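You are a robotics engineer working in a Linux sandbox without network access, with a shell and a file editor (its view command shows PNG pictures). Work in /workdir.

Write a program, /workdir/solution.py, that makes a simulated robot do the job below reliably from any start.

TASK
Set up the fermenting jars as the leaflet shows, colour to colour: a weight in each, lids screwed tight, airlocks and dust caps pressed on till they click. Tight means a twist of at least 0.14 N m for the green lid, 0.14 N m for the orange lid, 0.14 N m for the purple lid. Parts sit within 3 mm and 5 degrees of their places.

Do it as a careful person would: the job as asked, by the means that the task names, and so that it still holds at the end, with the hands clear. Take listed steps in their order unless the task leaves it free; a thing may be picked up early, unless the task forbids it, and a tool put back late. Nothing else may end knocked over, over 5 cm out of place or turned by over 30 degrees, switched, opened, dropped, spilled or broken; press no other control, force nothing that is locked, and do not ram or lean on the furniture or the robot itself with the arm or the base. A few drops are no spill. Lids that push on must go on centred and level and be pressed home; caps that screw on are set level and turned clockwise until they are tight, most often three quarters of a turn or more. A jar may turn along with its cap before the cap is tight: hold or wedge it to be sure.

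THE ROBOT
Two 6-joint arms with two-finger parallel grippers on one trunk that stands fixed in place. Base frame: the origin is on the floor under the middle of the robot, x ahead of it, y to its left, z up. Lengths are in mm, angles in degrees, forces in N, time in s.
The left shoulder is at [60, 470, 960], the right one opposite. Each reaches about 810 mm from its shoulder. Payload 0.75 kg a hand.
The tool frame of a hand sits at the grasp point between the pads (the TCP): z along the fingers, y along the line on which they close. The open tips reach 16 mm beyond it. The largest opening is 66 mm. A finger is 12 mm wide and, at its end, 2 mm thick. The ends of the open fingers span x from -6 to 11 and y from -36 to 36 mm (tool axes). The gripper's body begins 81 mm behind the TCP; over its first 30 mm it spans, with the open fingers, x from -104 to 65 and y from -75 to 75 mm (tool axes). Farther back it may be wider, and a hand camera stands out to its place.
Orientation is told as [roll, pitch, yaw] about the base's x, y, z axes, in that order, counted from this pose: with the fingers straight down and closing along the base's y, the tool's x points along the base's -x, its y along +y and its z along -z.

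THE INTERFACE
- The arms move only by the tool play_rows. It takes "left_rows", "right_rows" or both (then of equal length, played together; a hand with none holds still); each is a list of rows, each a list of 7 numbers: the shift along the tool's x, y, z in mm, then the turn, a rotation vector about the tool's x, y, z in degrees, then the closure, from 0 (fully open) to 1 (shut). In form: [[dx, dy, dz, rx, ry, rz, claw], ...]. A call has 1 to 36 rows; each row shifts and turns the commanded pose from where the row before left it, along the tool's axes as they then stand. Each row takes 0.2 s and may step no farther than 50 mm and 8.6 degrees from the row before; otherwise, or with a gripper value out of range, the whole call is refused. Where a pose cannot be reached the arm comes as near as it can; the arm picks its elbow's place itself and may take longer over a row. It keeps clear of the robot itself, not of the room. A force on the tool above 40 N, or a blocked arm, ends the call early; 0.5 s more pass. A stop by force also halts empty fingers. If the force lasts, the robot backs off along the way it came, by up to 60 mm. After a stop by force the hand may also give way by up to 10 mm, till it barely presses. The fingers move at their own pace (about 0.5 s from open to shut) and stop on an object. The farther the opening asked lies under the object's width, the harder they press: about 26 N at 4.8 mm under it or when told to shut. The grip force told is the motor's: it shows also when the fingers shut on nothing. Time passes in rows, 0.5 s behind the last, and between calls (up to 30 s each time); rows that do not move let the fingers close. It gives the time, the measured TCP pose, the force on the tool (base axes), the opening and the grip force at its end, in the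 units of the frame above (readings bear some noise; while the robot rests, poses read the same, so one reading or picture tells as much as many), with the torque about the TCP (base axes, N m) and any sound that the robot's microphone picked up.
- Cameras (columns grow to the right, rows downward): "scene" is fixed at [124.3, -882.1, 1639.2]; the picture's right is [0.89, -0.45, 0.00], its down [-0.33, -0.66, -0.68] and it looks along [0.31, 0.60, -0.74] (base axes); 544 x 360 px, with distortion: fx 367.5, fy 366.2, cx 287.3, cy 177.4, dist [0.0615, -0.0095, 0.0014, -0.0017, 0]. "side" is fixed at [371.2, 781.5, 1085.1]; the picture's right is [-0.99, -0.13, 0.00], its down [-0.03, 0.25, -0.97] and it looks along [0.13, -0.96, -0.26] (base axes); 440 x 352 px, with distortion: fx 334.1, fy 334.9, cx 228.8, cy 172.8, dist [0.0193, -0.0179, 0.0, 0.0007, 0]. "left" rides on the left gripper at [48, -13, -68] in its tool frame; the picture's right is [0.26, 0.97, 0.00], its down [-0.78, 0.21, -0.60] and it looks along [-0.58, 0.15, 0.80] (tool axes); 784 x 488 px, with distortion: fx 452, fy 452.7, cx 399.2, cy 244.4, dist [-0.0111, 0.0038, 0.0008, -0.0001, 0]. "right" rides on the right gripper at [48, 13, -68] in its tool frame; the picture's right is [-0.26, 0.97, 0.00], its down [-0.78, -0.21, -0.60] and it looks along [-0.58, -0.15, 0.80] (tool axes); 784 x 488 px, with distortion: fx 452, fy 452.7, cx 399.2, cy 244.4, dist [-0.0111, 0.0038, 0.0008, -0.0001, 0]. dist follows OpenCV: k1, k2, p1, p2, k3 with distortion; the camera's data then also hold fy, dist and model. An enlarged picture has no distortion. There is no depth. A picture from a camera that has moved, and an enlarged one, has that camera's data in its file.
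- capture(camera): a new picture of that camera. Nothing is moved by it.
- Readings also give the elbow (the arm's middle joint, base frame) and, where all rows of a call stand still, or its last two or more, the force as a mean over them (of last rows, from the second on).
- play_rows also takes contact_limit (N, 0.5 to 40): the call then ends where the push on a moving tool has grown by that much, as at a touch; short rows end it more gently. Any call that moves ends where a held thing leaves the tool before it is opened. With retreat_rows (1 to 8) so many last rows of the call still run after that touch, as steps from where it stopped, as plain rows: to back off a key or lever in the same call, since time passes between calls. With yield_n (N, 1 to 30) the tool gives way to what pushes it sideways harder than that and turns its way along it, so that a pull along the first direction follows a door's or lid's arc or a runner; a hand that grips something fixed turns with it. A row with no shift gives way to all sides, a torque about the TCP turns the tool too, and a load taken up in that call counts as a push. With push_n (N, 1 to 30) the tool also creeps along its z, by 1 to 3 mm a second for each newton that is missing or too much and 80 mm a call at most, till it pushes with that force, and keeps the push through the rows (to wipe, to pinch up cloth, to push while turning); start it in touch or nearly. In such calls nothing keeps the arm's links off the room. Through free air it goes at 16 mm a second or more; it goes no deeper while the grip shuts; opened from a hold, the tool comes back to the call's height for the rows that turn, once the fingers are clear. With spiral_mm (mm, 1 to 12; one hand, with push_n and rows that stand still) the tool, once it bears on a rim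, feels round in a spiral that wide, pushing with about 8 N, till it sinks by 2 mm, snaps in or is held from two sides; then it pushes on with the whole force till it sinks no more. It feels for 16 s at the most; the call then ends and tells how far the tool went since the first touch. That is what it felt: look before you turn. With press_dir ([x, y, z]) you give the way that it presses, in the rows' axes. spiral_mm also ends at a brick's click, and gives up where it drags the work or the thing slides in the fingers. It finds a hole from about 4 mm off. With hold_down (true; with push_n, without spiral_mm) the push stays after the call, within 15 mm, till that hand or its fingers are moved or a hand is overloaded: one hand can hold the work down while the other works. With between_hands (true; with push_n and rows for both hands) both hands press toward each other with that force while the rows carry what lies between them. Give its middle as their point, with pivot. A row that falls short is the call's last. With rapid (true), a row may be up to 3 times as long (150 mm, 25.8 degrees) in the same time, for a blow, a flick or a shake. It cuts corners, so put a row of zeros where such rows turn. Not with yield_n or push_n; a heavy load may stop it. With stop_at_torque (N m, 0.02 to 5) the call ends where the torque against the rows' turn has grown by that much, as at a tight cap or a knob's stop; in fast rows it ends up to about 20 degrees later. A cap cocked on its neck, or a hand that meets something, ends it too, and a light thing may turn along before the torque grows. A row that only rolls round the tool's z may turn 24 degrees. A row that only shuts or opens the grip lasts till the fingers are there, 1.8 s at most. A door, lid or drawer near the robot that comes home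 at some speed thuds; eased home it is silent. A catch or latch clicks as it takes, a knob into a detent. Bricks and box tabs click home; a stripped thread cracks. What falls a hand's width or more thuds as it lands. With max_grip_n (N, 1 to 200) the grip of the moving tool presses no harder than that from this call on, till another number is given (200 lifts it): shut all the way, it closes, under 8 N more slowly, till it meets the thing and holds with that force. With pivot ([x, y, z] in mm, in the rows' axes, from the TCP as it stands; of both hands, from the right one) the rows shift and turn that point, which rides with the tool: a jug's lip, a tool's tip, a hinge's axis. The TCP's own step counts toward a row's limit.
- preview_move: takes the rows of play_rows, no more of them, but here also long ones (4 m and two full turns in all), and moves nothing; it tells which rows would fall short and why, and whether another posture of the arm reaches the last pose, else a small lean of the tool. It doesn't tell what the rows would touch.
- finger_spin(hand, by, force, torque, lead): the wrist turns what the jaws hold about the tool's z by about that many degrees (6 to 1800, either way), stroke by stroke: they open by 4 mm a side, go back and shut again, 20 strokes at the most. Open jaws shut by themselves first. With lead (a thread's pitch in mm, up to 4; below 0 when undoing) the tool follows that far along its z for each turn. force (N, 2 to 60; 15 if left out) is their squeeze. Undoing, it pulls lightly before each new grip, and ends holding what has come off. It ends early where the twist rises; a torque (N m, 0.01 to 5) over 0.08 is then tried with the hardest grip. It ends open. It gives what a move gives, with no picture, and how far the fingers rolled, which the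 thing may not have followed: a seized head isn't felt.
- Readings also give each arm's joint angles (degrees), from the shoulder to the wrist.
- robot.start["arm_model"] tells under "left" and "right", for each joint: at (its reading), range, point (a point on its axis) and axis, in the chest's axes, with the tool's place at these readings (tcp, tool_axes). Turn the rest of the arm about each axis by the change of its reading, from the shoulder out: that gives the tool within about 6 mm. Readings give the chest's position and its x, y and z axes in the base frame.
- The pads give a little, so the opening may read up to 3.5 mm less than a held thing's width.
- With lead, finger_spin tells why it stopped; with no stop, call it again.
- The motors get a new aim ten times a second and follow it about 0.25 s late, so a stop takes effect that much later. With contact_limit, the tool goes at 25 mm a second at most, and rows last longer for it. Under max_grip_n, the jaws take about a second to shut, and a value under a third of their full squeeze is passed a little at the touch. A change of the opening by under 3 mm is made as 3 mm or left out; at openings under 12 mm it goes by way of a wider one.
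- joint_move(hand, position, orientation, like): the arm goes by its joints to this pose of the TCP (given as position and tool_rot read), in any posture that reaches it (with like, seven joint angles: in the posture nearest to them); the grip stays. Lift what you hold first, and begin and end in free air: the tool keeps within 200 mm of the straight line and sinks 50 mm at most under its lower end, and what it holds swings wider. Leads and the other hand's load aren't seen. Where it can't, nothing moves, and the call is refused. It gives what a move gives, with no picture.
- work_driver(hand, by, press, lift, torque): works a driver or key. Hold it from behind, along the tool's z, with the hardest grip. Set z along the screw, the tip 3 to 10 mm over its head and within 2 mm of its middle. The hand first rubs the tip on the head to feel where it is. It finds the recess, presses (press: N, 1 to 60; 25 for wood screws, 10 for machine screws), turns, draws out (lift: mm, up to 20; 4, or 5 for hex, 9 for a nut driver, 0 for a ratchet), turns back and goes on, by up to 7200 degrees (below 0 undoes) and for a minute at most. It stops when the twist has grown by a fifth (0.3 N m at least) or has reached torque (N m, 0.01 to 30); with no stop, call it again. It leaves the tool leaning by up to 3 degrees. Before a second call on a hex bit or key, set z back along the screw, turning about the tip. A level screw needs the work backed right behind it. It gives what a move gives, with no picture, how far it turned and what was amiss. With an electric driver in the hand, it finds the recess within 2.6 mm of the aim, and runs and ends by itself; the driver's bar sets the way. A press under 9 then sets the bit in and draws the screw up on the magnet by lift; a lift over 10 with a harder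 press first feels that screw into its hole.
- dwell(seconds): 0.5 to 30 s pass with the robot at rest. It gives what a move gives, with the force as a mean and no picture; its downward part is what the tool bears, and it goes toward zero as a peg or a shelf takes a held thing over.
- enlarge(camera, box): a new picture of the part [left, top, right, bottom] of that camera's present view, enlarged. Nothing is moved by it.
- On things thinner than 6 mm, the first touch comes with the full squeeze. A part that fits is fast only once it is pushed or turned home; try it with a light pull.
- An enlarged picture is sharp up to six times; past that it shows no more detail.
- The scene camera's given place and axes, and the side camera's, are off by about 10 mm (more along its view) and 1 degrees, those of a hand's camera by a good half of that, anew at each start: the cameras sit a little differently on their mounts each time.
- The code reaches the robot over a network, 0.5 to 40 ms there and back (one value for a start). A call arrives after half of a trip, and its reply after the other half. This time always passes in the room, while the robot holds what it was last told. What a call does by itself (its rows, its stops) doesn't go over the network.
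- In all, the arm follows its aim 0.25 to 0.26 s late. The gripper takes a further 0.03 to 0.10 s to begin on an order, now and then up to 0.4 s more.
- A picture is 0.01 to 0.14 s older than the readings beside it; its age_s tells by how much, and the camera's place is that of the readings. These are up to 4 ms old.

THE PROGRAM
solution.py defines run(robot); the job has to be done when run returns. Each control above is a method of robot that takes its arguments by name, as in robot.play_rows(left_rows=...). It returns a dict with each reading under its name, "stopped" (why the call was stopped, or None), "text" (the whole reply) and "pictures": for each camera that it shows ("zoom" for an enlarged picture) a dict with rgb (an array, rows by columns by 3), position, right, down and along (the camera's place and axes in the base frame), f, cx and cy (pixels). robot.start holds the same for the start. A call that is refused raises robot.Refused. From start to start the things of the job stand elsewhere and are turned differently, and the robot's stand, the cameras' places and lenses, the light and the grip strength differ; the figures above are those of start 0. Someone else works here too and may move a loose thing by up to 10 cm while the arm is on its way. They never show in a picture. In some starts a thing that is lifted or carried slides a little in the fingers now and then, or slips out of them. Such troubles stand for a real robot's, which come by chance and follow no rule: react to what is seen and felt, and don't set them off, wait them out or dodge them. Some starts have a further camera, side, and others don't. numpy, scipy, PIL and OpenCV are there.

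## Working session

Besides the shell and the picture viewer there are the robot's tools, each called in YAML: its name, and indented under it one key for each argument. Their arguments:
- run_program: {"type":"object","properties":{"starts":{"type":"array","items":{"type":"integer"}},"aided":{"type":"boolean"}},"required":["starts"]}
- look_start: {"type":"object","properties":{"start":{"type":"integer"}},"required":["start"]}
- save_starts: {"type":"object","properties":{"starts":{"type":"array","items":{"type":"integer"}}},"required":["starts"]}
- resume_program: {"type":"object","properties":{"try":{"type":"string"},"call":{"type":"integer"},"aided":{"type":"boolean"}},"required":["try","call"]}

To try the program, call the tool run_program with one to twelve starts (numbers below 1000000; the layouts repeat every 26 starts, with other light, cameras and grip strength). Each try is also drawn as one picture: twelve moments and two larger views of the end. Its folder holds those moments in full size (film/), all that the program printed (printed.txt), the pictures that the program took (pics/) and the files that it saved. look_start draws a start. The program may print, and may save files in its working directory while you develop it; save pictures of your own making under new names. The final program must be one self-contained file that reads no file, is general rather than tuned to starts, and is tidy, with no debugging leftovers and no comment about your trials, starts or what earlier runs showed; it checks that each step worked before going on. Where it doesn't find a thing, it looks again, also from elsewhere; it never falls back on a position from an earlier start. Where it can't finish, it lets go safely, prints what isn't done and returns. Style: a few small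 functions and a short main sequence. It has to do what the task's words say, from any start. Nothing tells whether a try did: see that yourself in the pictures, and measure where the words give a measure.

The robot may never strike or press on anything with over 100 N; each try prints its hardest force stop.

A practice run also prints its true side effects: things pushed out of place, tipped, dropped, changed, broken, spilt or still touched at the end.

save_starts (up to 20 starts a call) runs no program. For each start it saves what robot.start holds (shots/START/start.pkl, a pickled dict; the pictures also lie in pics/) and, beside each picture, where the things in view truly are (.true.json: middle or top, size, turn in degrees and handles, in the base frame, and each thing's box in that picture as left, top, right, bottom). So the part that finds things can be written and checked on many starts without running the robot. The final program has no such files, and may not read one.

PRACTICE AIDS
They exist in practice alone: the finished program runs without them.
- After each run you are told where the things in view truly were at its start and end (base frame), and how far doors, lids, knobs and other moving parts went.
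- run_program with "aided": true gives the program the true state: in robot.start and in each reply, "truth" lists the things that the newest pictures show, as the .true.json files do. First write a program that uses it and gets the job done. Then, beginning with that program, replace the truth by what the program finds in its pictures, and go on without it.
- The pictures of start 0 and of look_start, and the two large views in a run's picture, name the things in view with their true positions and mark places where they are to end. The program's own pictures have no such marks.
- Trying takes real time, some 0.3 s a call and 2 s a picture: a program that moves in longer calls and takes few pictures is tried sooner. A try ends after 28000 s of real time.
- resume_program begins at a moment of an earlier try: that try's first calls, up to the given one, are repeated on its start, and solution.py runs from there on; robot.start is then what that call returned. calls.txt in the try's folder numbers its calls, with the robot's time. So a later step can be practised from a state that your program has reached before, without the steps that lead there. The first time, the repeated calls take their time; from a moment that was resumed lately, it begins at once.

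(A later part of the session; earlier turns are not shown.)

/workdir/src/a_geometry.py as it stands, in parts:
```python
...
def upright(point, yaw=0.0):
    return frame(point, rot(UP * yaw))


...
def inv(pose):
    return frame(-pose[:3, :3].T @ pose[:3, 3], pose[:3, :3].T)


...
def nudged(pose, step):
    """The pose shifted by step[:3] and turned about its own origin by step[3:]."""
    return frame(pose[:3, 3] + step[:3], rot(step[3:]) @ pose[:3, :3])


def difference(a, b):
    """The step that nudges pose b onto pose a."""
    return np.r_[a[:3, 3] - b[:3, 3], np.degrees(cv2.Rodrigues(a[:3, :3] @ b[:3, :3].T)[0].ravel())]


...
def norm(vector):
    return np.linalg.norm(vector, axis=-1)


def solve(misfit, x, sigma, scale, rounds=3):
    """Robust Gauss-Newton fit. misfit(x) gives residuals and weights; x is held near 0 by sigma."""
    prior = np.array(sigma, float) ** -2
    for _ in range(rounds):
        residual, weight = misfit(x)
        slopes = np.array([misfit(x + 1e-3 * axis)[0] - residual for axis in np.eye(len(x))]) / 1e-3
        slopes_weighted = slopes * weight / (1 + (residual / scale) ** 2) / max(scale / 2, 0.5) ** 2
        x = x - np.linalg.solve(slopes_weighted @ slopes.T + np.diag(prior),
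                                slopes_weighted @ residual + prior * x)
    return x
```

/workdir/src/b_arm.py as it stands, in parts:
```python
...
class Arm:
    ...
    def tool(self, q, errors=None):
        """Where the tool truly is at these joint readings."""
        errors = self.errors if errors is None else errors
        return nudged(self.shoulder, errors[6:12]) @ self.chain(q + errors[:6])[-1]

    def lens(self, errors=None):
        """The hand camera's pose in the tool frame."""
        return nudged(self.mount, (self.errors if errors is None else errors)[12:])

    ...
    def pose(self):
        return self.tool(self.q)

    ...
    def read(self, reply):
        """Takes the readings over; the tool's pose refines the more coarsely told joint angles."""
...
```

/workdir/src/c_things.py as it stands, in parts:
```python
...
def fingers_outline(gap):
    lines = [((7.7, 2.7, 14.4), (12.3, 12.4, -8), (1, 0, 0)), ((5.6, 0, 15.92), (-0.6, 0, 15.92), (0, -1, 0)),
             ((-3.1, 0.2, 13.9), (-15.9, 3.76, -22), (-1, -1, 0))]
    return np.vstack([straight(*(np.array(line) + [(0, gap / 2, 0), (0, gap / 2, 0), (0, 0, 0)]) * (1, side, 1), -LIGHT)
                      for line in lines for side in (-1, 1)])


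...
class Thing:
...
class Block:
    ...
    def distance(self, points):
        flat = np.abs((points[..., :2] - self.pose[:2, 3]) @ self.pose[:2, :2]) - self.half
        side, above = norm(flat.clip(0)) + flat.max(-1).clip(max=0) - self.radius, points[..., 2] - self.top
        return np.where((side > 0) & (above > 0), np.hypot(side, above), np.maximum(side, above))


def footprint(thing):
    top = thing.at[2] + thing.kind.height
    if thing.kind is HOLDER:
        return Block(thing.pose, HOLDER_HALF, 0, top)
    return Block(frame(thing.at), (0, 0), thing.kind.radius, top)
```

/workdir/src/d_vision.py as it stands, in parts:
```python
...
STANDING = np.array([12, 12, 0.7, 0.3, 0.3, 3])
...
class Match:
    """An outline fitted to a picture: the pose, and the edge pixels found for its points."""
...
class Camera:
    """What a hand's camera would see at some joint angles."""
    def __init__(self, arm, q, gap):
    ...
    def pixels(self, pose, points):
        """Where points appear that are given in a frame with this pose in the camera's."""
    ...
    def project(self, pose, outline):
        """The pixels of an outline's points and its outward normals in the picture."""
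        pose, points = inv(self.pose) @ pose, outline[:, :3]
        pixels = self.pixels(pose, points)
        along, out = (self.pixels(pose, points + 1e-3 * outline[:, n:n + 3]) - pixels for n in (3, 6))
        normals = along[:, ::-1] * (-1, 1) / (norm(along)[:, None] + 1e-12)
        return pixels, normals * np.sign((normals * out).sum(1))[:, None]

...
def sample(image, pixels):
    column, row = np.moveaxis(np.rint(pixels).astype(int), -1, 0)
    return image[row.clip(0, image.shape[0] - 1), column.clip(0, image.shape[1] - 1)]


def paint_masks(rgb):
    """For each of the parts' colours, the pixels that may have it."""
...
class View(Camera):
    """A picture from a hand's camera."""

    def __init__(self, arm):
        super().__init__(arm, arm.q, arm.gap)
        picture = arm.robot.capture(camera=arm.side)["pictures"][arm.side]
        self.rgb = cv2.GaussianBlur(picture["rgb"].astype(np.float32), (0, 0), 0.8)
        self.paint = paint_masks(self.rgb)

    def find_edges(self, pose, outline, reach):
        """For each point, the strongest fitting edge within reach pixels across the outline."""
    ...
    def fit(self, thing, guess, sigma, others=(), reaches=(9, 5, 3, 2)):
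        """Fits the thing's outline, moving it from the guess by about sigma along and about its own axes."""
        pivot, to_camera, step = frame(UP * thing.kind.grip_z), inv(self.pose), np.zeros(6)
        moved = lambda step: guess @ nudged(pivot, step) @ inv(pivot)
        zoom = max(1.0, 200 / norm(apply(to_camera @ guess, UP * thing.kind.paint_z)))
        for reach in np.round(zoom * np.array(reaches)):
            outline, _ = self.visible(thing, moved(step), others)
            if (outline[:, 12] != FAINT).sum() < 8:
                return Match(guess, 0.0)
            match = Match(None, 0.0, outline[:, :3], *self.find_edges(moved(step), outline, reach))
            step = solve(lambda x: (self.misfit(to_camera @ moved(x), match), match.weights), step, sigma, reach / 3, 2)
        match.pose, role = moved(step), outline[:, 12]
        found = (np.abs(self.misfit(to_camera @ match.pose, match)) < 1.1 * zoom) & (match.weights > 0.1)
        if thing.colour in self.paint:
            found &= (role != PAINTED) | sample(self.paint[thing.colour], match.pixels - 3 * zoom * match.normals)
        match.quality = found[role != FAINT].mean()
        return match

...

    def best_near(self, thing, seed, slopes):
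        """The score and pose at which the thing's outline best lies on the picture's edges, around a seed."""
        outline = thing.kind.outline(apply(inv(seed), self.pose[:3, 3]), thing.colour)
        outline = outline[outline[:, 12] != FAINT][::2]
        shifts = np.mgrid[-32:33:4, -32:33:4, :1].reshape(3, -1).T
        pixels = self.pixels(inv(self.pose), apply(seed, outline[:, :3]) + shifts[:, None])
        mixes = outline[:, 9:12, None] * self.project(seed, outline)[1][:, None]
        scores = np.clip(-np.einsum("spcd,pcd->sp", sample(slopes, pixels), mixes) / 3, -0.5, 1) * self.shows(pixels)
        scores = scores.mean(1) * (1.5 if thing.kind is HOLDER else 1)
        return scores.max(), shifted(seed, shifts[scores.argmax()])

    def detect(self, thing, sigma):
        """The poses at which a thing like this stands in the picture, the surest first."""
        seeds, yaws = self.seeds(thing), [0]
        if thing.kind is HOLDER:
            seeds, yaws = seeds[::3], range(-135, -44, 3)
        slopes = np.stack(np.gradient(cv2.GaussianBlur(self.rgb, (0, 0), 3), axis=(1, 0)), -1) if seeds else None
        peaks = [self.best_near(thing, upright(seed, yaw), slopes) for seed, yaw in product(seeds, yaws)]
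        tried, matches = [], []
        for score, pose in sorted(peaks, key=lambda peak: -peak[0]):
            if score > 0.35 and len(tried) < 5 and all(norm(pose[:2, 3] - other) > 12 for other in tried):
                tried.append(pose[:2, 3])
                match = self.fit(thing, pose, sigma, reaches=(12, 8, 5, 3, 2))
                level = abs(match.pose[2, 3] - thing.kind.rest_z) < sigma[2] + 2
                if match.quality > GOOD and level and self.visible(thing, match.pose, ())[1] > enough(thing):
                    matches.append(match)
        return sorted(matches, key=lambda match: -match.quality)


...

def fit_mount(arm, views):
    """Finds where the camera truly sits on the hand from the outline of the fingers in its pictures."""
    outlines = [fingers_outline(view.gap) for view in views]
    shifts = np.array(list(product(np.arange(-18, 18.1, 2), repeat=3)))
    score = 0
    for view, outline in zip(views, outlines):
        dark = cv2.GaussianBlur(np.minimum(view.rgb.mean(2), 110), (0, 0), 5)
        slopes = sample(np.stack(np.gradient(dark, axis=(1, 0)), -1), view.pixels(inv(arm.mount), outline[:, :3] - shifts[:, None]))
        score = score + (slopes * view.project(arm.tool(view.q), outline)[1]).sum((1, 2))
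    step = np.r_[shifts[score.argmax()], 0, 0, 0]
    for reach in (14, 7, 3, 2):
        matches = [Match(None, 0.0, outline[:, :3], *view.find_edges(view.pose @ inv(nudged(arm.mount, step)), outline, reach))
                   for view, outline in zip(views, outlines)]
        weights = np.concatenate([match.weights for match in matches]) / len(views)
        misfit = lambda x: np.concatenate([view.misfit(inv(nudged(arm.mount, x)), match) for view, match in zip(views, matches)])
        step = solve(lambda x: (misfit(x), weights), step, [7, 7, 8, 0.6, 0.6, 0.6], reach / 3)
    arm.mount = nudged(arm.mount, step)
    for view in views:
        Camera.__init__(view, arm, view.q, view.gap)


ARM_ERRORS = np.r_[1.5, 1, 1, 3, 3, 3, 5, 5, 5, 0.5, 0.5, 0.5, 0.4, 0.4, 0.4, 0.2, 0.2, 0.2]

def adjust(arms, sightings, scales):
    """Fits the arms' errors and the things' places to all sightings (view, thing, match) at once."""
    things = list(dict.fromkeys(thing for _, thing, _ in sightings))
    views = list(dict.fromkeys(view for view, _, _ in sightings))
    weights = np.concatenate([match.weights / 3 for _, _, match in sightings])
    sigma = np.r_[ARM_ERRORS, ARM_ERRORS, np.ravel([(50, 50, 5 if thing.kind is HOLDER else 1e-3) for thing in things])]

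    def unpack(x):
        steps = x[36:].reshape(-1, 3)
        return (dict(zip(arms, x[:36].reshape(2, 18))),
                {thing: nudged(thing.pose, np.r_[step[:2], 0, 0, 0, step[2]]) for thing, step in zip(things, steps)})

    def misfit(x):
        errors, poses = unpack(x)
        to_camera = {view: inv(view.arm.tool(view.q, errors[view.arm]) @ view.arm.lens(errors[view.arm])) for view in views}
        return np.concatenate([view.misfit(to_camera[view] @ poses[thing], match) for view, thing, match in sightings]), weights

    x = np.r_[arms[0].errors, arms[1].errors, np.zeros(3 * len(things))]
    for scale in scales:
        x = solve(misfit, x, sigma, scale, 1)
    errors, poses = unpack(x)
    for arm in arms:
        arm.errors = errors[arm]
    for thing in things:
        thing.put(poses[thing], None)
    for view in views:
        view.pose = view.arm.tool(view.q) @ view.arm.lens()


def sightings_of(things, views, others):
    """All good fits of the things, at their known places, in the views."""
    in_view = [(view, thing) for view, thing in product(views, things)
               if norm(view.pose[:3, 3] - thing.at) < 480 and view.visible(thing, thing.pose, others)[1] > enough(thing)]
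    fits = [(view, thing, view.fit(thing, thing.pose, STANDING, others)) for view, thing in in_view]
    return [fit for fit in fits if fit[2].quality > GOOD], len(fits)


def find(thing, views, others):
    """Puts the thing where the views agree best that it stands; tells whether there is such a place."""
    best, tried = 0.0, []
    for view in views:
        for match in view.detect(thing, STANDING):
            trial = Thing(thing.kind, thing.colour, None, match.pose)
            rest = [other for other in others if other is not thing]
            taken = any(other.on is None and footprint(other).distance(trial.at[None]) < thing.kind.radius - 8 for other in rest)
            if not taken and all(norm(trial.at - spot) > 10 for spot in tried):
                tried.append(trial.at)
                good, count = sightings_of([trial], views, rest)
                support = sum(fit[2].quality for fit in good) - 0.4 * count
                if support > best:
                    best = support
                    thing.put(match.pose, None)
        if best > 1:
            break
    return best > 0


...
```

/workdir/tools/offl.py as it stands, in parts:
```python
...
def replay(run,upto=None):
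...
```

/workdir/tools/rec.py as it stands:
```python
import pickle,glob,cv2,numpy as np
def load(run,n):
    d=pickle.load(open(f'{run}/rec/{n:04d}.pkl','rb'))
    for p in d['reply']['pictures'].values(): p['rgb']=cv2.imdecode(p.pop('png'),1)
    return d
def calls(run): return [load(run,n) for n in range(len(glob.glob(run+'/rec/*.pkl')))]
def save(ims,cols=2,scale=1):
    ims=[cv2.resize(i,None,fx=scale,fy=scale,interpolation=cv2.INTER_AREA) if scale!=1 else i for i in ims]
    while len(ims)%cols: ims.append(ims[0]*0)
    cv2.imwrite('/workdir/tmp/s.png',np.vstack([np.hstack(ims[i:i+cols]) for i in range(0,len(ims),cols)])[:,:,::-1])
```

```bash
cd /workdir/tools; rm -f ../tmp/s.png; python3 t2.py 0 1 p 2>&1 | grep -v '^$' | cut -c1-130 | tail -22 & python3 - <<'E'
from offl import *
arms,views=replay('/workdir/runs/018_start14')
a=arms[1]; M=a.mount; V=[v for v in views if v.arm is a]; fit_mount(a,V); print(difference(a.mount,M))
ims=[]
for v in V[:4]:
    im=np.uint8(255*(v.rgb/255)**.7)
    for p in v.project(a.tool(v.q),fingers_outline(v.gap))[0]: cv2.circle(im,tuple(np.int32(p)),1,(255,0,0),-1)
    ims.append(im[::-1,::-1].copy())
save(ims,2,.8)
E
wait
```

```text
[-10.38  -3.55  15.56  -0.26  -0.18  -0.58]
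         8673618 function calls (8673610 primitive calls) in 52.666 seconds
   Ordered by: cumulative time
   List reduced from 250 to 18 due to restriction <18>
   ncalls  tottime  percall  cumtime  percall filename:lineno(function)
        1    0.007    0.007   52.667   52.667 solution:690(calibrate)
      172    0.047    0.000   32.919    0.191 solution:586(detect)
     2599    0.693    0.000   19.048    0.007 solution:75(solve)
      548    0.140    0.000   18.922    0.035 solution:546(fit)
        8    0.002    0.000   16.799    2.100 solution:670(find)
     2621    0.580    0.000   15.002    0.006 solution:575(best_near)
    94421    7.756    0.000   13.905    0.000 solution:470(pixels)
    72855    0.565    0.000    9.762    0.000 solution:543(misfit)
        2    0.001    0.000    9.747    4.874 solution:633(adjust)
      706    0.323    0.000    9.637    0.014 solution:645(misfit)
     2955    0.223    0.000    8.085    0.003 solution:491(visible)
    36134    0.179    0.000    7.799    0.000 solution:556(<lambda>)
       18    0.007    0.000    7.206    0.400 solution:662(sightings_of)
     4547    0.076    0.000    4.581    0.001 solution:300(drum)
     8758    3.124    0.000    4.441    0.001 solution:507(sample)
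    17556    1.520    0.000    4.180    0.000 solution:277(arc)
     6821    0.513    0.000    3.448    0.001 solution:292(flanks)
    41844    0.354    0.000    3.400    0.000 solution:549(<lambda>)
```

View /workdir/tmp/s.png

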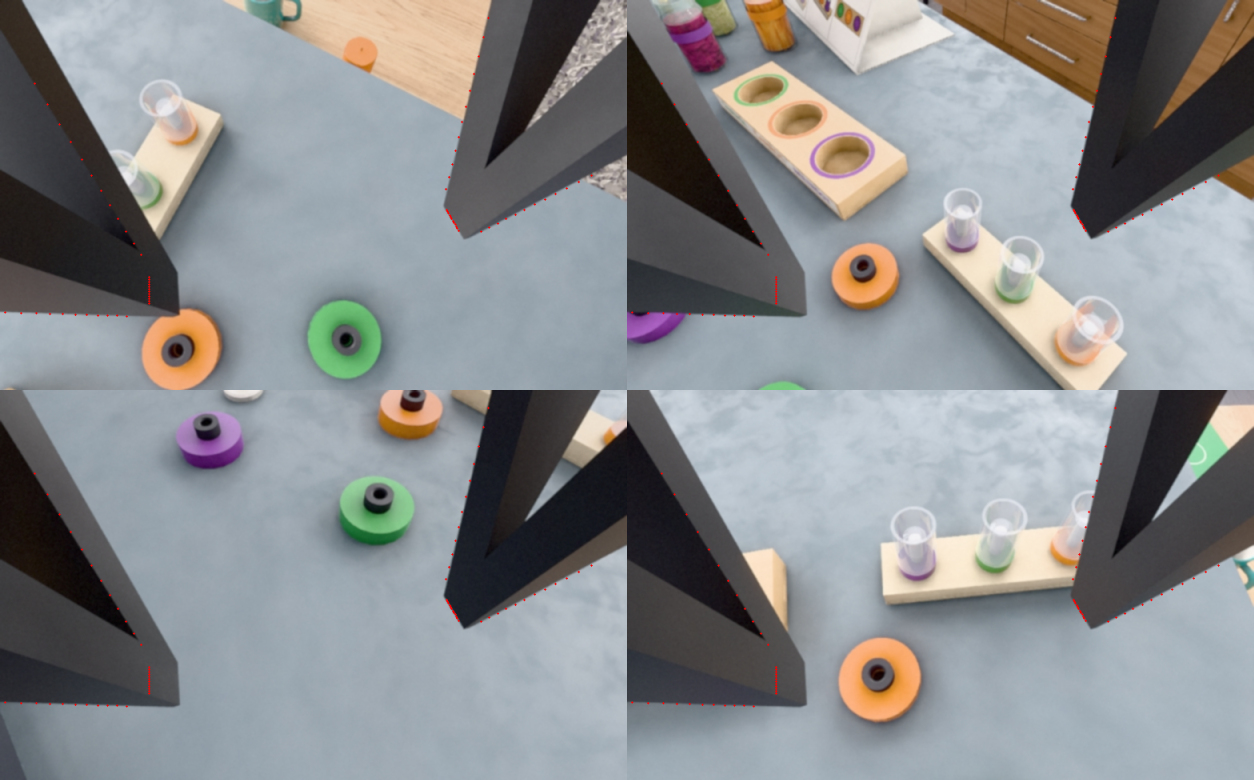

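```bash
cd /workdir && python3 - <<'E'
s=open('src/a_geometry.py').read()
a=s.index("def solve(")
s=s[:a]+'''def solve(misfit, weights, x, sigma, scale):
    """One robust Gauss-Newton step on misfit(x); sigma holds x near zero, misfits far over scale count little."""
    prior, start, step = np.array(sigma, float) ** -2, misfit(x), np.zeros(len(x))
    slopes = np.array([misfit(x + 1e-3 * axis) - start for axis in np.eye(len(x))]) / 1e-3
    for _ in range(4):
        weighted = slopes * weights / (1 + ((start + step @ slopes) / scale) ** 2) / max(scale / 2, 0.5) ** 2
        step = -np.linalg.solve(weighted @ slopes.T + np.diag(prior), weighted @ start + prior * x)
    return x + step

'''
open('src/a_geometry.py','w').write(s)
s=open('src/b_arm.py').read()
s=s.replace("return nudged(self.mount, (self.errors if errors is None else errors)[12:])","return nudged(np.eye(4), (self.errors if errors is None else errors)[12:]) @ self.mount")
open('src/b_arm.py','w').write(s)
s=open('src/d_vision.py').read()
s=s.replace("step = solve(lambda x: (self.misfit(to_camera @ moved(x), match), match.weights), step, sigma, reach / 3, 2)","step = solve(lambda x: self.misfit(to_camera @ moved(x), match), match.weights, step, sigma, reach / 3)")
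s=s.replace("""for view, thing, match in sightings]), weights""","""for view, thing, match in sightings])""")
s=s.replace("x = solve(misfit, x, sigma, scale, 1)","x = solve(misfit, weights, x, sigma, scale)")
s=s.replace("0.4, 0.4, 0.4, 0.2, 0.2, 0.2]","0.4, 0.3, 0.3, 0.4, 0.4, 0.4]")
s=s.replace('''    def __init__(self, arm):
        super().__init__(arm, arm.q, arm.gap)
        picture = arm.robot.capture(camera=arm.side)["pictures"][arm.side]
        self.rgb = cv2.GaussianBlur(picture["rgb"].astype(np.float32), (0, 0), 0.8)
        self.paint = paint_masks(self.rgb)
''','''    def __init__(self, arm, rgb=None):
        super().__init__(arm, arm.q, arm.gap)
        if rgb is None:
            rgb = arm.robot.capture(camera=arm.side)["pictures"][arm.side]["rgb"]
        self.rgb = cv2.GaussianBlur(np.float32(rgb), (0, 0), 0.8)
        self.paint = paint_masks(self.rgb)
        self.slopes = np.stack(np.gradient(cv2.GaussianBlur(self.rgb, (0, 0), 3)[::2, ::2], axis=(1, 0)), -1) / 2
''')
s=s.replace("def best_near(self, thing, seed, slopes):","def best_near(self, thing, seed):").replace("sample(slopes, pixels), mixes)","sample(self.slopes, pixels / 2), mixes)")
s=s.replace('''        slopes = np.stack(np.gradient(cv2.GaussianBlur(self.rgb, (0, 0), 3), axis=(1, 0)), -1) if seeds else None
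''','').replace("upright(seed, yaw), slopes)","upright(seed, yaw))")
a=s.index("def fit_mount"); b=s.index("ARM_ERRORS =")
s=s[:a]+'''def fit_mount(arm, views):
    """Finds where the camera truly sits on the hand from the open fingers' outline in its pictures."""
    view, outline = View(arm, np.mean([view.rgb for view in views], axis=0)), fingers_outline(views[0].gap)
    shifts = np.mgrid[-18:19:1.5, -13.5:14:1.5, -24:25:1.5].reshape(3, -1).T
    slopes = np.stack(np.gradient(cv2.GaussianBlur(view.rgb.mean(2), (0, 0), 5), axis=(1, 0)), -1)
    slopes = sample(slopes, view.pixels(inv(arm.mount), outline[:, :3] - shifts[:, None]))
    scores = np.tanh((slopes * view.project(arm.pose, outline)[1]).sum(2) / 3).sum(1)
    fits = []
    for shift in shifts[np.argsort(-scores)[:12]]:
        step = np.r_[shift, 0, 0, 0]
        for reach in (14, 7, 3, 2):
            match = Match(None, 0.0, outline[:, :3], *view.find_edges(view.pose @ inv(nudged(arm.mount, step)), outline, reach))
            misfit = lambda x: view.misfit(inv(nudged(arm.mount, x)), match)
            step = solve(misfit, match.weights, step, [7, 7, 8, 0.6, 0.6, 0.6], reach / 3)
        fits.append((match.weights @ np.exp(-misfit(step) ** 2), step))
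    arm.mount = nudged(arm.mount, max(fits, key=lambda fit: fit[0])[1])
    for view in views:
        Camera.__init__(view, arm, view.q, view.gap)


'''+s[b:]
s=s.replace("""    return image[row.clip(0, image.shape[0] - 1), column.clip(0, image.shape[1] - 1)]""","""    return image.reshape(-1, *image.shape[2:]).take(np.ravel_multi_index((row, column), image.shape[:2], mode="clip"), 0)""")
s=s.replace('''    def detect(self, thing, sigma):
        """The poses at which a thing like this stands in the picture, the surest first."""
        seeds, yaws = self.seeds(thing), [0]
''','''    def detect(self, thing, sigma, others=()):
        """The poses, apart from the other things, at which a thing like this stands in the picture, the surest first."""
        blocks = [footprint(other) for other in others if other.on is None]
        apart = lambda point, by: all(block.distance(np.array(point)) > by for block in blocks)
        seeds, yaws = [seed for seed in self.seeds(thing) if apart(seed, -10)], [0]
''')
s=s.replace("""            if score > 0.35 and len(tried) < 5 and all(norm(pose[:2, 3] - other) > 12 for other in tried):
""","""            new = all(norm(pose[:2, 3] - other) > 12 for other in tried)
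            if score > 0.35 and len(tried) < 5 and new and apart(pose[:3, 3], thing.kind.radius - 10):
""")
a=s.index("    best, tried = 0.0, []"); b=s.index("        if best > 1:")
s=s[:a]+'''    best, tried, others = 0.0, [], [other for other in others if other is not thing]
    for view in views:
        for match in view.detect(thing, STANDING, others):
            trial = Thing(thing.kind, thing.colour, None, match.pose)
            if all(norm(trial.at - spot) > 10 for spot in tried):
                tried.append(trial.at)
                good, count = sightings_of([trial], views, others)
                support = sum(fit[2].quality for fit in good) - 0.4 * count
                if support > best:
                    best = support
                    thing.put(match.pose, None)
'''+s[b:]
s=s.replace("""        scores = scores.mean(1) * (1.5 if thing.kind is HOLDER else 1)""","""        scores = scores.sum(1) / max(len(outline), 1) * (1.5 if thing.kind is HOLDER else 1)""")
open('src/d_vision.py','w').write(s)
E
cd tools; python3 t2.py 0 3 > /tmp/a.txt & python3 t2.py 3 6; wait; cat /tmp/a.txt
```

```text
_start31 53s missing ['purple airlock'] gauge [-2.85 -0.74] 0.6 sightings 60 64 holder yaw err 0.24
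    oh:0.7/7 gl:0.2/3 ol:0.6/3 pl:0.5/4 gd:0.3/2 od:0.3/4 pd:0.5/6 ga:0.9/3 oa:0.8/3 gj:0.7/4 oj:1.0/2 pj:0.9/7 ww:0.8/5 ww:0.5/5 ww:0.5/2
    [ 0.28 -0.51 -0.44  0.76 -1.24  0.44 -0.64  0.   -4.51  0.08  0.23 -0.03  0.12  0.08 -0.33  0.19  0.33 -0.01]
    [-0.37  0.65  0.01 -0.43  0.67  1.86  0.48  0.17  0.02 -0.04 -0.61 -0.04  0.27  0.04  0.22 -0.12  0.28  0.03]
_start44 54s missing [] gauge [ 1.17 -0.65] 0.0 sightings 68 68 holder yaw err 1.62
    oh:2.3/6 gl:0.2/5 ol:0.1/5 pl:1.2/2 gd:0.2/2 od:0.4/5 pd:0.5/4 ga:1.4/2 oa:1.1/3 pa:0.4/3 gj:0.7/5 oj:0.5/3 pj:0.8/6 ww:0.4/7 ww:0.9/4 ww:0.8/6
    [ 0.1  -0.33 -0.34 -0.15  1.01  3.22  0.49 -1.04 -2.07  0.47  0.13 -0.01  0.64  0.38  0.32  0.2   0.17 -0.06]
    [ 0.81  0.53 -0.7  -2.32  1.04 -1.31 -0.48  0.86 -1.1  -0.1  -0.13  0.09  0.64 -0.3   0.31 -0.25  0.19 -0.02]
_start59 43s missing [] gauge [-1.3  -1.23] 0.64 sightings 67 68 holder yaw err -0.0
    oh:0.5/8 gl:0.4/3 ol:0.3/3 pl:0.5/4 gd:0.5/3 od:0.5/4 pd:0.1/6 ga:0.2/2 oa:0.9/1 pa:0.3/3 gj:0.6/4 oj:0.6/5 pj:0.6/7 ww:0.8/3 ww:0.6/4 ww:0.4/7
    [ 1.32  0.41  0.02 -2.34 -2.51  0.3  -1.47 -0.02 -2.1   0.02 -0.51 -0.15  0.84  0.12 -0.36  0.12  0.26 -0.01]
    [-0.55  0.1   0.05 -0.02  1.64 -0.05  1.36  0.19 -0.44 -0.11 -0.17 -0.06  0.22 -0.13  0.04 -0.19  0.29 -0.  ]
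8_start0 43s missing [] gauge [-2.86 -0.18] 0.05 sightings 67 68 holder yaw err -0.43
    oh:0.7/6 gl:0.5/2 ol:0.8/3 pl:0.3/3 gd:0.4/3 od:0.2/4 pd:0.1/5 ga:1.8/3 oa:0.5/3 pa:0.6/2 gj:0.2/4 oj:0.4/3 pj:0.0/7 ww:0.7/8 ww:1.2/5 ww:1.0/6
    [-0.02  0.44  0.01  0.1  -0.67 -1.47  0.25 -0.52 -1.33 -0.01 -0.56  0.    0.68  0.2   0.01  0.2   0.3   0.02]
    [ 0.23  0.4  -0.71 -0.93 -0.01 -6.79 -0.42  0.38 -0.74  0.03  0.01  0.03  0.13 -0.19  0.21 -0.22  0.33 -0.12]
_start10 49s missing [] gauge [-2.23  0.77] -0.3 sightings 58 63 holder yaw err 0.11
    oh:0.9/5 gl:0.2/4 ol:0.5/5 pl:0.7/4 gd:0.3/2 od:0.4/5 pd:0.1/4 ga:0.5/2 oa:0.6/2 pa:0.3/2 gj:0.7/4 oj:0.3/1 pj:0.4/5 ww:0.8/6 ww:0.8/4 ww:0.5/3
    [ 0.18  0.77  0.05 -1.22 -0.02  2.91  0.2  -0.5   0.29  0.12 -0.76 -0.02  0.48  0.09  0.08  0.13  0.25 -0.05]
    [ 0.54  0.08  0.39 -0.93 -1.85 -1.94 -0.27  0.47  1.16 -0.14 -0.18  0.06  0.45 -0.19  0.19 -0.17  0.23 -0.03]
_start14 45s missing [] gauge [-2.19 -2.  ] 0.56 sightings 69 72 holder yaw err -0.18
    oh:0.1/6 gl:0.4/4 ol:0.6/6 pl:0.5/4 gd:0.3/3 od:0.6/6 pd:0.3/2 ga:0.3/3 oa:1.8/4 pa:1.6/3 gj:0.4/4 oj:1.2/2 pj:0.4/5 ww:0.8/6 ww:0.7/7 ww:0.8/4
    [ 0.53  0.41 -0.25 -0.26 -1.83  2.64 -1.18  1.54 -2.16 -0.08 -0.43 -0.06  0.86  0.39 -0.15  0.17  0.15 -0.05]
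    [-1.08  0.14  0.61  2.36  0.21 -2.38  1.15 -1.54  1.38  0.19 -0.32 -0.12  0.43 -0.07  0.14 -0.13  0.3  -0.04]
```

```bash
cd /workdir && ls -la . src dev tools && cat mk.sh && cat src/a_geometry.py src/b_arm.py
```

```text
.:
total 68
drwxr-xr-x 10 agent agent  4096 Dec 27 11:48 .
drwxr-xr-x 22 root  root   4096 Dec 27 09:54 ..
-rwxr-xr-x  1 agent agent    44 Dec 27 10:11 build.sh
drwxr-xr-x  2 agent agent  4096 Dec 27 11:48 dev
-rwxr-xr-x  1 agent agent    44 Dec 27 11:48 mk.sh
drwxr-xr-x  2 agent agent  4096 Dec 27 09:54 pics
drwxr-xr-x 33 agent agent  4096 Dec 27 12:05 runs
drwxr-xr-x 28 agent agent  4096 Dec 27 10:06 shots
-rw-r--r--  1 agent agent 14811 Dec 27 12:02 solution.py
drwxr-xr-x  2 agent agent  4096 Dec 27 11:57 src
drwxr-xr-x  3 agent agent  4096 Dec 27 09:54 start0
drwxr-xr-x  2 agent agent  4096 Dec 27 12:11 tmp
drwxr-xr-x  2 agent agent  4096 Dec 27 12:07 tools

dev:
total 92
drwxr-xr-x  2 agent agent 4096 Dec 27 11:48 .
drwxr-xr-x 10 agent agent 4096 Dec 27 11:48 ..
-rw-r--r--  1 agent agent 8339 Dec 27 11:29 core1.py
-rw-r--r--  1 agent agent 1304 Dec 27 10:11 e1.py
-rw-r--r--  1 agent agent 1741 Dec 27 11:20 e10.py
-rw-r--r--  1 agent agent  559 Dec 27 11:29 e11.py
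-rw-r--r--  1 agent agent  721 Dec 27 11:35 e12.py
-rw-r--r--  1 agent agent  872 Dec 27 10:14 e2.py
-rw-r--r--  1 agent agent 1333 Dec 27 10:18 e3.py
-rw-r--r--  1 agent agent  872 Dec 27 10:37 e4.py
-rw-r--r--  1 agent agent  668 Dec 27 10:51 e5.py
-rw-r--r--  1 agent agent 1153 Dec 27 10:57 e6.py
-rw-r--r--  1 agent agent 1215 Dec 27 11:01 e7.py
-rw-r--r--  1 agent agent 1285 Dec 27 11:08 e8.py
-rw-r--r--  1 agent agent  518 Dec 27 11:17 e9.py
-rw-r--r--  1 agent agent 2953 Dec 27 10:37 lib0.py
-rw-r--r--  1 agent agent  932 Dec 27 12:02 s1.py
-rw-r--r--  1 agent agent  340 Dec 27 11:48 s1b.py
-rw-r--r--  1 agent agent 8925 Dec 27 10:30 vis0.py

src:
total 56
drwxr-xr-x  2 agent agent  4096 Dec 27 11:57 .
drwxr-xr-x 10 agent agent  4096 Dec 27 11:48 ..
-rw-r--r--  1 agent agent  2575 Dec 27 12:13 a_geometry.py
-rw-r--r--  1 agent agent  9284 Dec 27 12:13 b_arm.py
-rw-r--r--  1 agent agent  8804 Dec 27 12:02 c_things.py
-rw-r--r--  1 agent agent 15481 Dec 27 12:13 d_vision.py
-rw-r--r--  1 agent agent  2002 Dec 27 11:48 rec.py

tools:
total 88
drwxr-xr-x  2 agent agent 4096 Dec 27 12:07 .
drwxr-xr-x 10 agent agent 4096 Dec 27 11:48 ..
-rw-r--r--  1 agent agent 2848 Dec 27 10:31 ba.py
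-rw-r--r--  1 agent agent 1994 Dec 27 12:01 cover.py
-rw-r--r--  1 agent agent 1118 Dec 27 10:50 dumpcal.py
-rw-r--r--  1 agent agent 2505 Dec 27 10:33 errmodel.py
-rw-r--r--  1 agent agent 2462 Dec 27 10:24 finger0.py
-rw-r--r--  1 agent agent 4006 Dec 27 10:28 finger1.py
-rw-r--r--  1 agent agent 1384 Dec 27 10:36 fric.py
-rw-r--r--  1 agent agent 1250 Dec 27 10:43 fric2.py
-rw-r--r--  1 agent agent  746 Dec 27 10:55 fric3.py
-rw-r--r--  1 agent agent  936 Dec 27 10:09 kin.py
-rw-r--r--  1 agent agent 1625 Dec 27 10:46 layouts.py
-rwxr-xr-x  1 agent agent  146 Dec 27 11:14 lg.sh
-rw-r--r--  1 agent agent 1388 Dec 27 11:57 offl.py
-rw-r--r--  1 agent agent 1632 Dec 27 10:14 ov.py
-rw-r--r--  1 agent agent 1165 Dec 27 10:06 overview.py
-rw-r--r--  1 agent agent 3239 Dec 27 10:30 pnp.py
-rw-r--r--  1 agent agent  592 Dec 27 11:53 rec.py
-rw-r--r--  1 agent agent  842 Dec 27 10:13 sheet.py
-rw-r--r--  1 agent agent  971 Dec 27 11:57 t1.py
-rw-r--r--  1 agent agent 1645 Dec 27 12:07 t2.py
#!/bin/bash
cat "$@" > /workdir/solution.py
"""Sets up three fermenting jars as their leaflet shows.

The hand cameras find the parts and, in the same pictures, the errors of the arms. The lids have
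to be turned by a hand that points straight down, which the arms can't do where the holder
stands; so the empty holder is brought near, filled step by step and slid back to its place.
Lengths are in mm, angles in degrees, forces in N.
"""
from dataclasses import dataclass, field
from itertools import product

import cv2
import numpy as np
from scipy.spatial.transform import Rotation

TABLE = 740.0
UP = np.array([0.0, 0.0, 1.0])
FINGERS_DOWN = np.diag([-1.0, 1.0, -1.0])


class Trouble(Exception):
    """A step did not go as it should."""


# ---------------------------------------------------------------- geometry

def rot(vector):
    return cv2.Rodrigues(np.radians(np.array(vector, float)))[0]


def frame(point=(0, 0, 0), turn=np.eye(3)):
    pose = np.eye(4)
    pose[:3, :3], pose[:3, 3] = turn, point
    return pose


def upright(point, yaw=0.0):
    return frame(point, rot(UP * yaw))


def yaw_of(pose):
    return np.degrees(np.arctan2(pose[1, 0], pose[0, 0]))


def inv(pose):
    return frame(-pose[:3, :3].T @ pose[:3, 3], pose[:3, :3].T)


def apply(pose, points):
    return points @ pose[:3, :3].T + pose[:3, 3]


def shifted(pose, shift):
    return frame(pose[:3, 3] + shift, pose[:3, :3])


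def nudged(pose, step):
    """The pose shifted by step[:3] and turned about its own origin by step[3:]."""
    return frame(pose[:3, 3] + step[:3], rot(step[3:]) @ pose[:3, :3])


def difference(a, b):
    """The step that nudges pose b onto pose a."""
    return np.r_[a[:3, 3] - b[:3, 3], np.degrees(cv2.Rodrigues(a[:3, :3] @ b[:3, :3].T)[0].ravel())]


def attitude(azimuth, tilt):
    """Axes of a hand whose fingers are tilted from the vertical to point toward the azimuth."""
    return rot(UP * azimuth) @ rot([0, -tilt, 0]) @ FINGERS_DOWN


def norm(vector):
    return np.linalg.norm(vector, axis=-1)


def solve(misfit, weights, x, sigma, scale):
    """One robust Gauss-Newton step on misfit(x); sigma holds x near zero, misfits far over scale count little."""
    prior, start, step = np.array(sigma, float) ** -2, misfit(x), np.zeros(len(x))
    slopes = np.array([misfit(x + 1e-3 * axis) - start for axis in np.eye(len(x))]) / 1e-3
    for _ in range(4):
        weighted = slopes * weights / (1 + ((start + step @ slopes) / scale) ** 2) / max(scale / 2, 0.5) ** 2
        step = -np.linalg.solve(weighted @ slopes.T + np.diag(prior), weighted @ start + prior * x)
    return x + step


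# ---------------------------------------------------------------- arms

LINKS = [(0, 0, 0), (0, 0, 0), (59.55, 0, 300), (0, 0, 200), (0, 0, 100), (0, 0, 104.7)]
JOINT_RANGE = np.array([(-170, -100, 12, -170, -100, -170), (170, 66, 172, 170, 121, 170)])
STIFFNESS = np.radians([43, 250, 227, 78, 80, 10.4])     # N m per degree
FRICTION = np.array([0.29, 0.63, 0.42, 0.1, 0.08, 0.33])  # degrees by which a moving joint trails
JOINT_STEP = np.array([3.5, 4, 5, 7, 6, 8])              # degrees per row
WIDEST = 66.0
FINGER = np.array([[(x, y, z) for x in xs for y in ys] for z, xs, ys in   # cross-sections, y from the pad outward
                   [(16, (-2.4, 7.4), (0, 2.1)), (-14, (-13, 13.6), (3, 15)), (-28, (-18, 19), (4, 19)), (-42, (-24, 29), (5, 27)),
                    (-55, (-27, 29), (5, 28))]])


class Arm:
    """One arm, commanded in joint angles so that sag, friction and pushes can be allowed for."""

    def __init__(self, robot, side):
        self.robot, self.side = robot, side
        self.sign = sign = -1 if side == "left" else 1
        self.shoulder = frame([60, -470 * sign, 960])
        self.axes = np.array([(0, 0, sign), (0, 1, 0), (0, 1, 0)] + [(0, 0, sign), (0, 1, 0), (0, 0, sign)], float)
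        camera_axes = [[-0.256 * sign, 0.9667, 0], [-0.7757, -0.2055 * sign, -0.5967], [-0.5768, -0.1527 * sign, 0.8024]]
        self.mount = frame([47.55, 12.46 * sign, -68.07], Rotation.from_matrix(camera_axes).as_matrix().T)
        self.errors = np.zeros(18)   # of the joints' zeros, the shoulder's pose and the camera's mount
        self.closure, self.load = 0.0, 0.0
        self.held = None             # the thing in the fingers
        self.read(robot.start)
        self.command, self.in_step = self.q, False

    def chain(self, q):
        poses = [np.eye(4)]
        for link, axis, angle in zip(LINKS, self.axes, q):
            poses.append(poses[-1] @ frame(link, rot(axis * angle)))
        return poses[1:] + [poses[-1] @ frame([0, 0, 95])]

    def jacobian(self, q):
        chain = self.chain(q)
        axes = np.array([pose[:3, :3] @ axis for pose, axis in zip(chain, self.axes)])
        levers = np.array([chain[-1][:3, 3] - pose[:3, 3] for pose in chain[:-1]]) / 1000
        return np.hstack([np.cross(axes, levers), axes]).T

    def tool(self, q, errors=None):
        """Where the tool truly is at these joint readings."""
        errors = self.errors if errors is None else errors
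        return nudged(self.shoulder, errors[6:12]) @ self.chain(q + errors[:6])[-1]

    def lens(self, errors=None):
        """The hand camera's pose in the tool frame."""
        return nudged(np.eye(4), (self.errors if errors is None else errors)[12:]) @ self.mount

    @property
    def pose(self):
        return self.tool(self.q)

    def bearing(self, point):
        return np.degrees(np.arctan2(point[1] - self.shoulder[1, 3], point[0] - self.shoulder[0, 3]))

    def joints(self, pose, near=None, reach=596):
        """The joint readings at this tool pose, or None where the arm can't take it."""
        pose = inv(nudged(self.shoulder, self.errors[6:12])) @ pose
        wrist = pose[:3, 3] - 199.7 * pose[:3, 2]
        upper, fore, crank = 305.85, 300.0, 11.227
        if not 170 < norm(wrist) < reach:
            return None
        bend = np.arccos((wrist @ wrist - upper ** 2 - fore ** 2) / (2 * upper * fore))
        swing = np.degrees(np.arctan2(wrist[1], wrist[0]))
        pitch = np.degrees(np.arctan2(norm(wrist[:2]), wrist[2])
                           - np.arctan2(fore * np.sin(bend), upper + fore * np.cos(bend)))
        hand = (rot(UP * swing) @ rot([0, pitch + np.degrees(bend), 0])).T @ pose[:3, :3]
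        wrist_angles = np.degrees([self.sign * np.arctan2(hand[1, 2], hand[0, 2]), np.arccos(np.clip(hand[2, 2], -1, 1)),
                                   self.sign * np.arctan2(hand[2, 1], -hand[2, 0])])
        q = np.r_[self.sign * swing, pitch - crank, np.degrees(bend) + crank, wrist_angles] - self.errors[:6]
        if near is not None:
            q[5] = near[5] + (q[5] - near[5] + 180) % 360 - 180
        return q if (q > JOINT_RANGE[0]).all() and (q < JOINT_RANGE[1]).all() and q[4] > 10 else None

    def read(self, reply):
        """Takes the readings over; the tool's pose refines the more coarsely told joint angles."""
        side = self.side
        q = np.delete(reply[side + "_joint angles"], 2)
        axes = Rotation.from_euler("xyz", reply[side + "_tool_rot"], degrees=True).as_matrix() @ FINGERS_DOWN
        rest = difference(frame(reply[side + "_position"], axes), self.shoulder @ self.chain(q)[-1])
        slopes = self.jacobian(q) * np.repeat([np.radians(1000), 1], 3)[:, None]
        self.q = q + np.linalg.solve(slopes.T @ slopes + np.eye(6), slopes.T @ rest)
        self.gap, self.twist = reply[side + "_finger_gap"], reply[side + "_moment"][2]
        self.heard = str(reply.get("heard") or "")

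    def sag(self, q):
        """Degrees by which the arm's own weight bends each joint."""
        chain = self.chain(q)
        at = [pose[:3, 3] for pose in chain]
        weights = [(2, 0.2 * at[1] + 0.8 * at[2], 6.4), (3, (at[2] + at[3]) / 2, 1.5), (4, (at[3] + at[4]) / 2, 1.9),
                   (6, apply(chain[-1], np.array([-10, 0, -105])), 5.3)]
        levers = [sum((centre - at[joint]) * weight for link, centre, weight in weights if link > joint) for joint in range(6)]
        axes = [pose[:3, :3] @ axis for pose, axis in zip(chain, self.axes)]
        return (np.cross(levers, UP) * axes).sum(1) / 1000 / STIFFNESS

    def aim(self, q, heading, force):
        """The command that brings the joints to q, moving by heading, with the tool exerting force."""
        push = self.jacobian(q)[:3].T @ (np.array(force, float) + UP * self.load) / STIFFNESS
        return q + self.sag(q) + FRICTION * np.tanh(heading / 0.2) + push

    def jump(self, q):
        """A move by the joints through free air, after which the command is known exactly."""
        command = self.aim(q, q - self.q, (0, 0, 0))
        pose = self.shoulder @ self.chain(command)[-1]
        angles = Rotation.from_matrix(pose[:3, :3] @ FINGERS_DOWN).as_euler("xyz", degrees=True)
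        self.read(self.robot.joint_move(hand=self.side, position=pose[:3, 3].tolist(), orientation=angles.tolist(),
                                        like=np.insert(command, 2, 0).tolist()))
        self.command, self.in_step = command, True

    def play(self, commands):
        """Plays the joint commands as rows; raises Trouble where the robot ends a call early."""
        poses = [self.chain(q)[-1] for q in [self.command, *commands]]
        rows = [[*difference(inv(a) @ b, np.eye(4)).tolist(), self.closure] for a, b in zip(poses, poses[1:])]
        self.command = commands[-1]
        for first in range(0, len(rows), 36):
            reply = self.robot.play_rows(**{self.side + "_rows": rows[first:first + 36]})
            self.read(reply)
            if reply["stopped"] or "approached as far" in reply["text"]:
                self.command, self.in_step = self.q + self.sag(self.q), False
                raise Trouble(f"the {self.side} arm was stopped: {reply['stopped'] or 'out of reach'}")

    def follow(self, path, force=(0, 0, 0), rest=2):
        """Moves through the joint angles of the path, about one a row."""
        path = np.array(path)
        headings = np.diff([self.q, *path], axis=0)
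        headings[-1] = path[-1] - (path[-5] if len(path) > 4 else self.q)
        commands = [self.command]
        for q, heading in zip(path, headings):
            last, command = commands[-1], self.aim(q, heading, force)
            step = difference(self.chain(command)[-1], self.chain(last)[-1])
            parts = int(max(norm(step[:3]) / 45, norm(step[3:]) / 8.2, np.abs(command - last).max() / 8)) + 1
            commands += list(np.linspace(last, command, parts + 1)[1:])
        self.play(commands[1:] + [commands[-1]] * rest)

    def line(self, start, goal, step=25):
        """The eased straight path from the joint angles start to the pose goal, or None."""
        begin = self.tool(start)
        way = difference(goal, begin)
        count = int(max(norm(way[:3]) / step, norm(way[3:]) / min(6, step / 3))) + 1
        path = [start]
        for part in eased(count):
            path.append(self.joints(nudged(begin, way * part), path[-1], reach=603))
            if path[-1] is None or np.abs(path[-1] - path[-2]).max() > 25:
                return None
        return path[1:]

    def move(self, goal, step=25, force=(0, 0, 0)):
        path = self.line(self.q, goal, step)
        if path is None:
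            raise Trouble(f"the {self.side} arm can't take a straight way")
        self.follow(path, force)

    def grip(self, opening):
        self.closure = float(1 - opening / WIDEST)
        self.play([self.command] * 3)


def eased(count):
    """Fractions of a way that start and end gently."""
    if count < 3:
        return np.arange(1, count + 1) / count
    return (1 - np.cos(np.linspace(0, np.pi, int(count * 1.4) + 1)[1:])) / 2


def swing(start, goal):
    """The eased path that is straight in the joints."""
    return [start + (goal - start) * part for part in eased(int(np.max(np.abs(goal - start) / JOINT_STEP)) + 1)]
```

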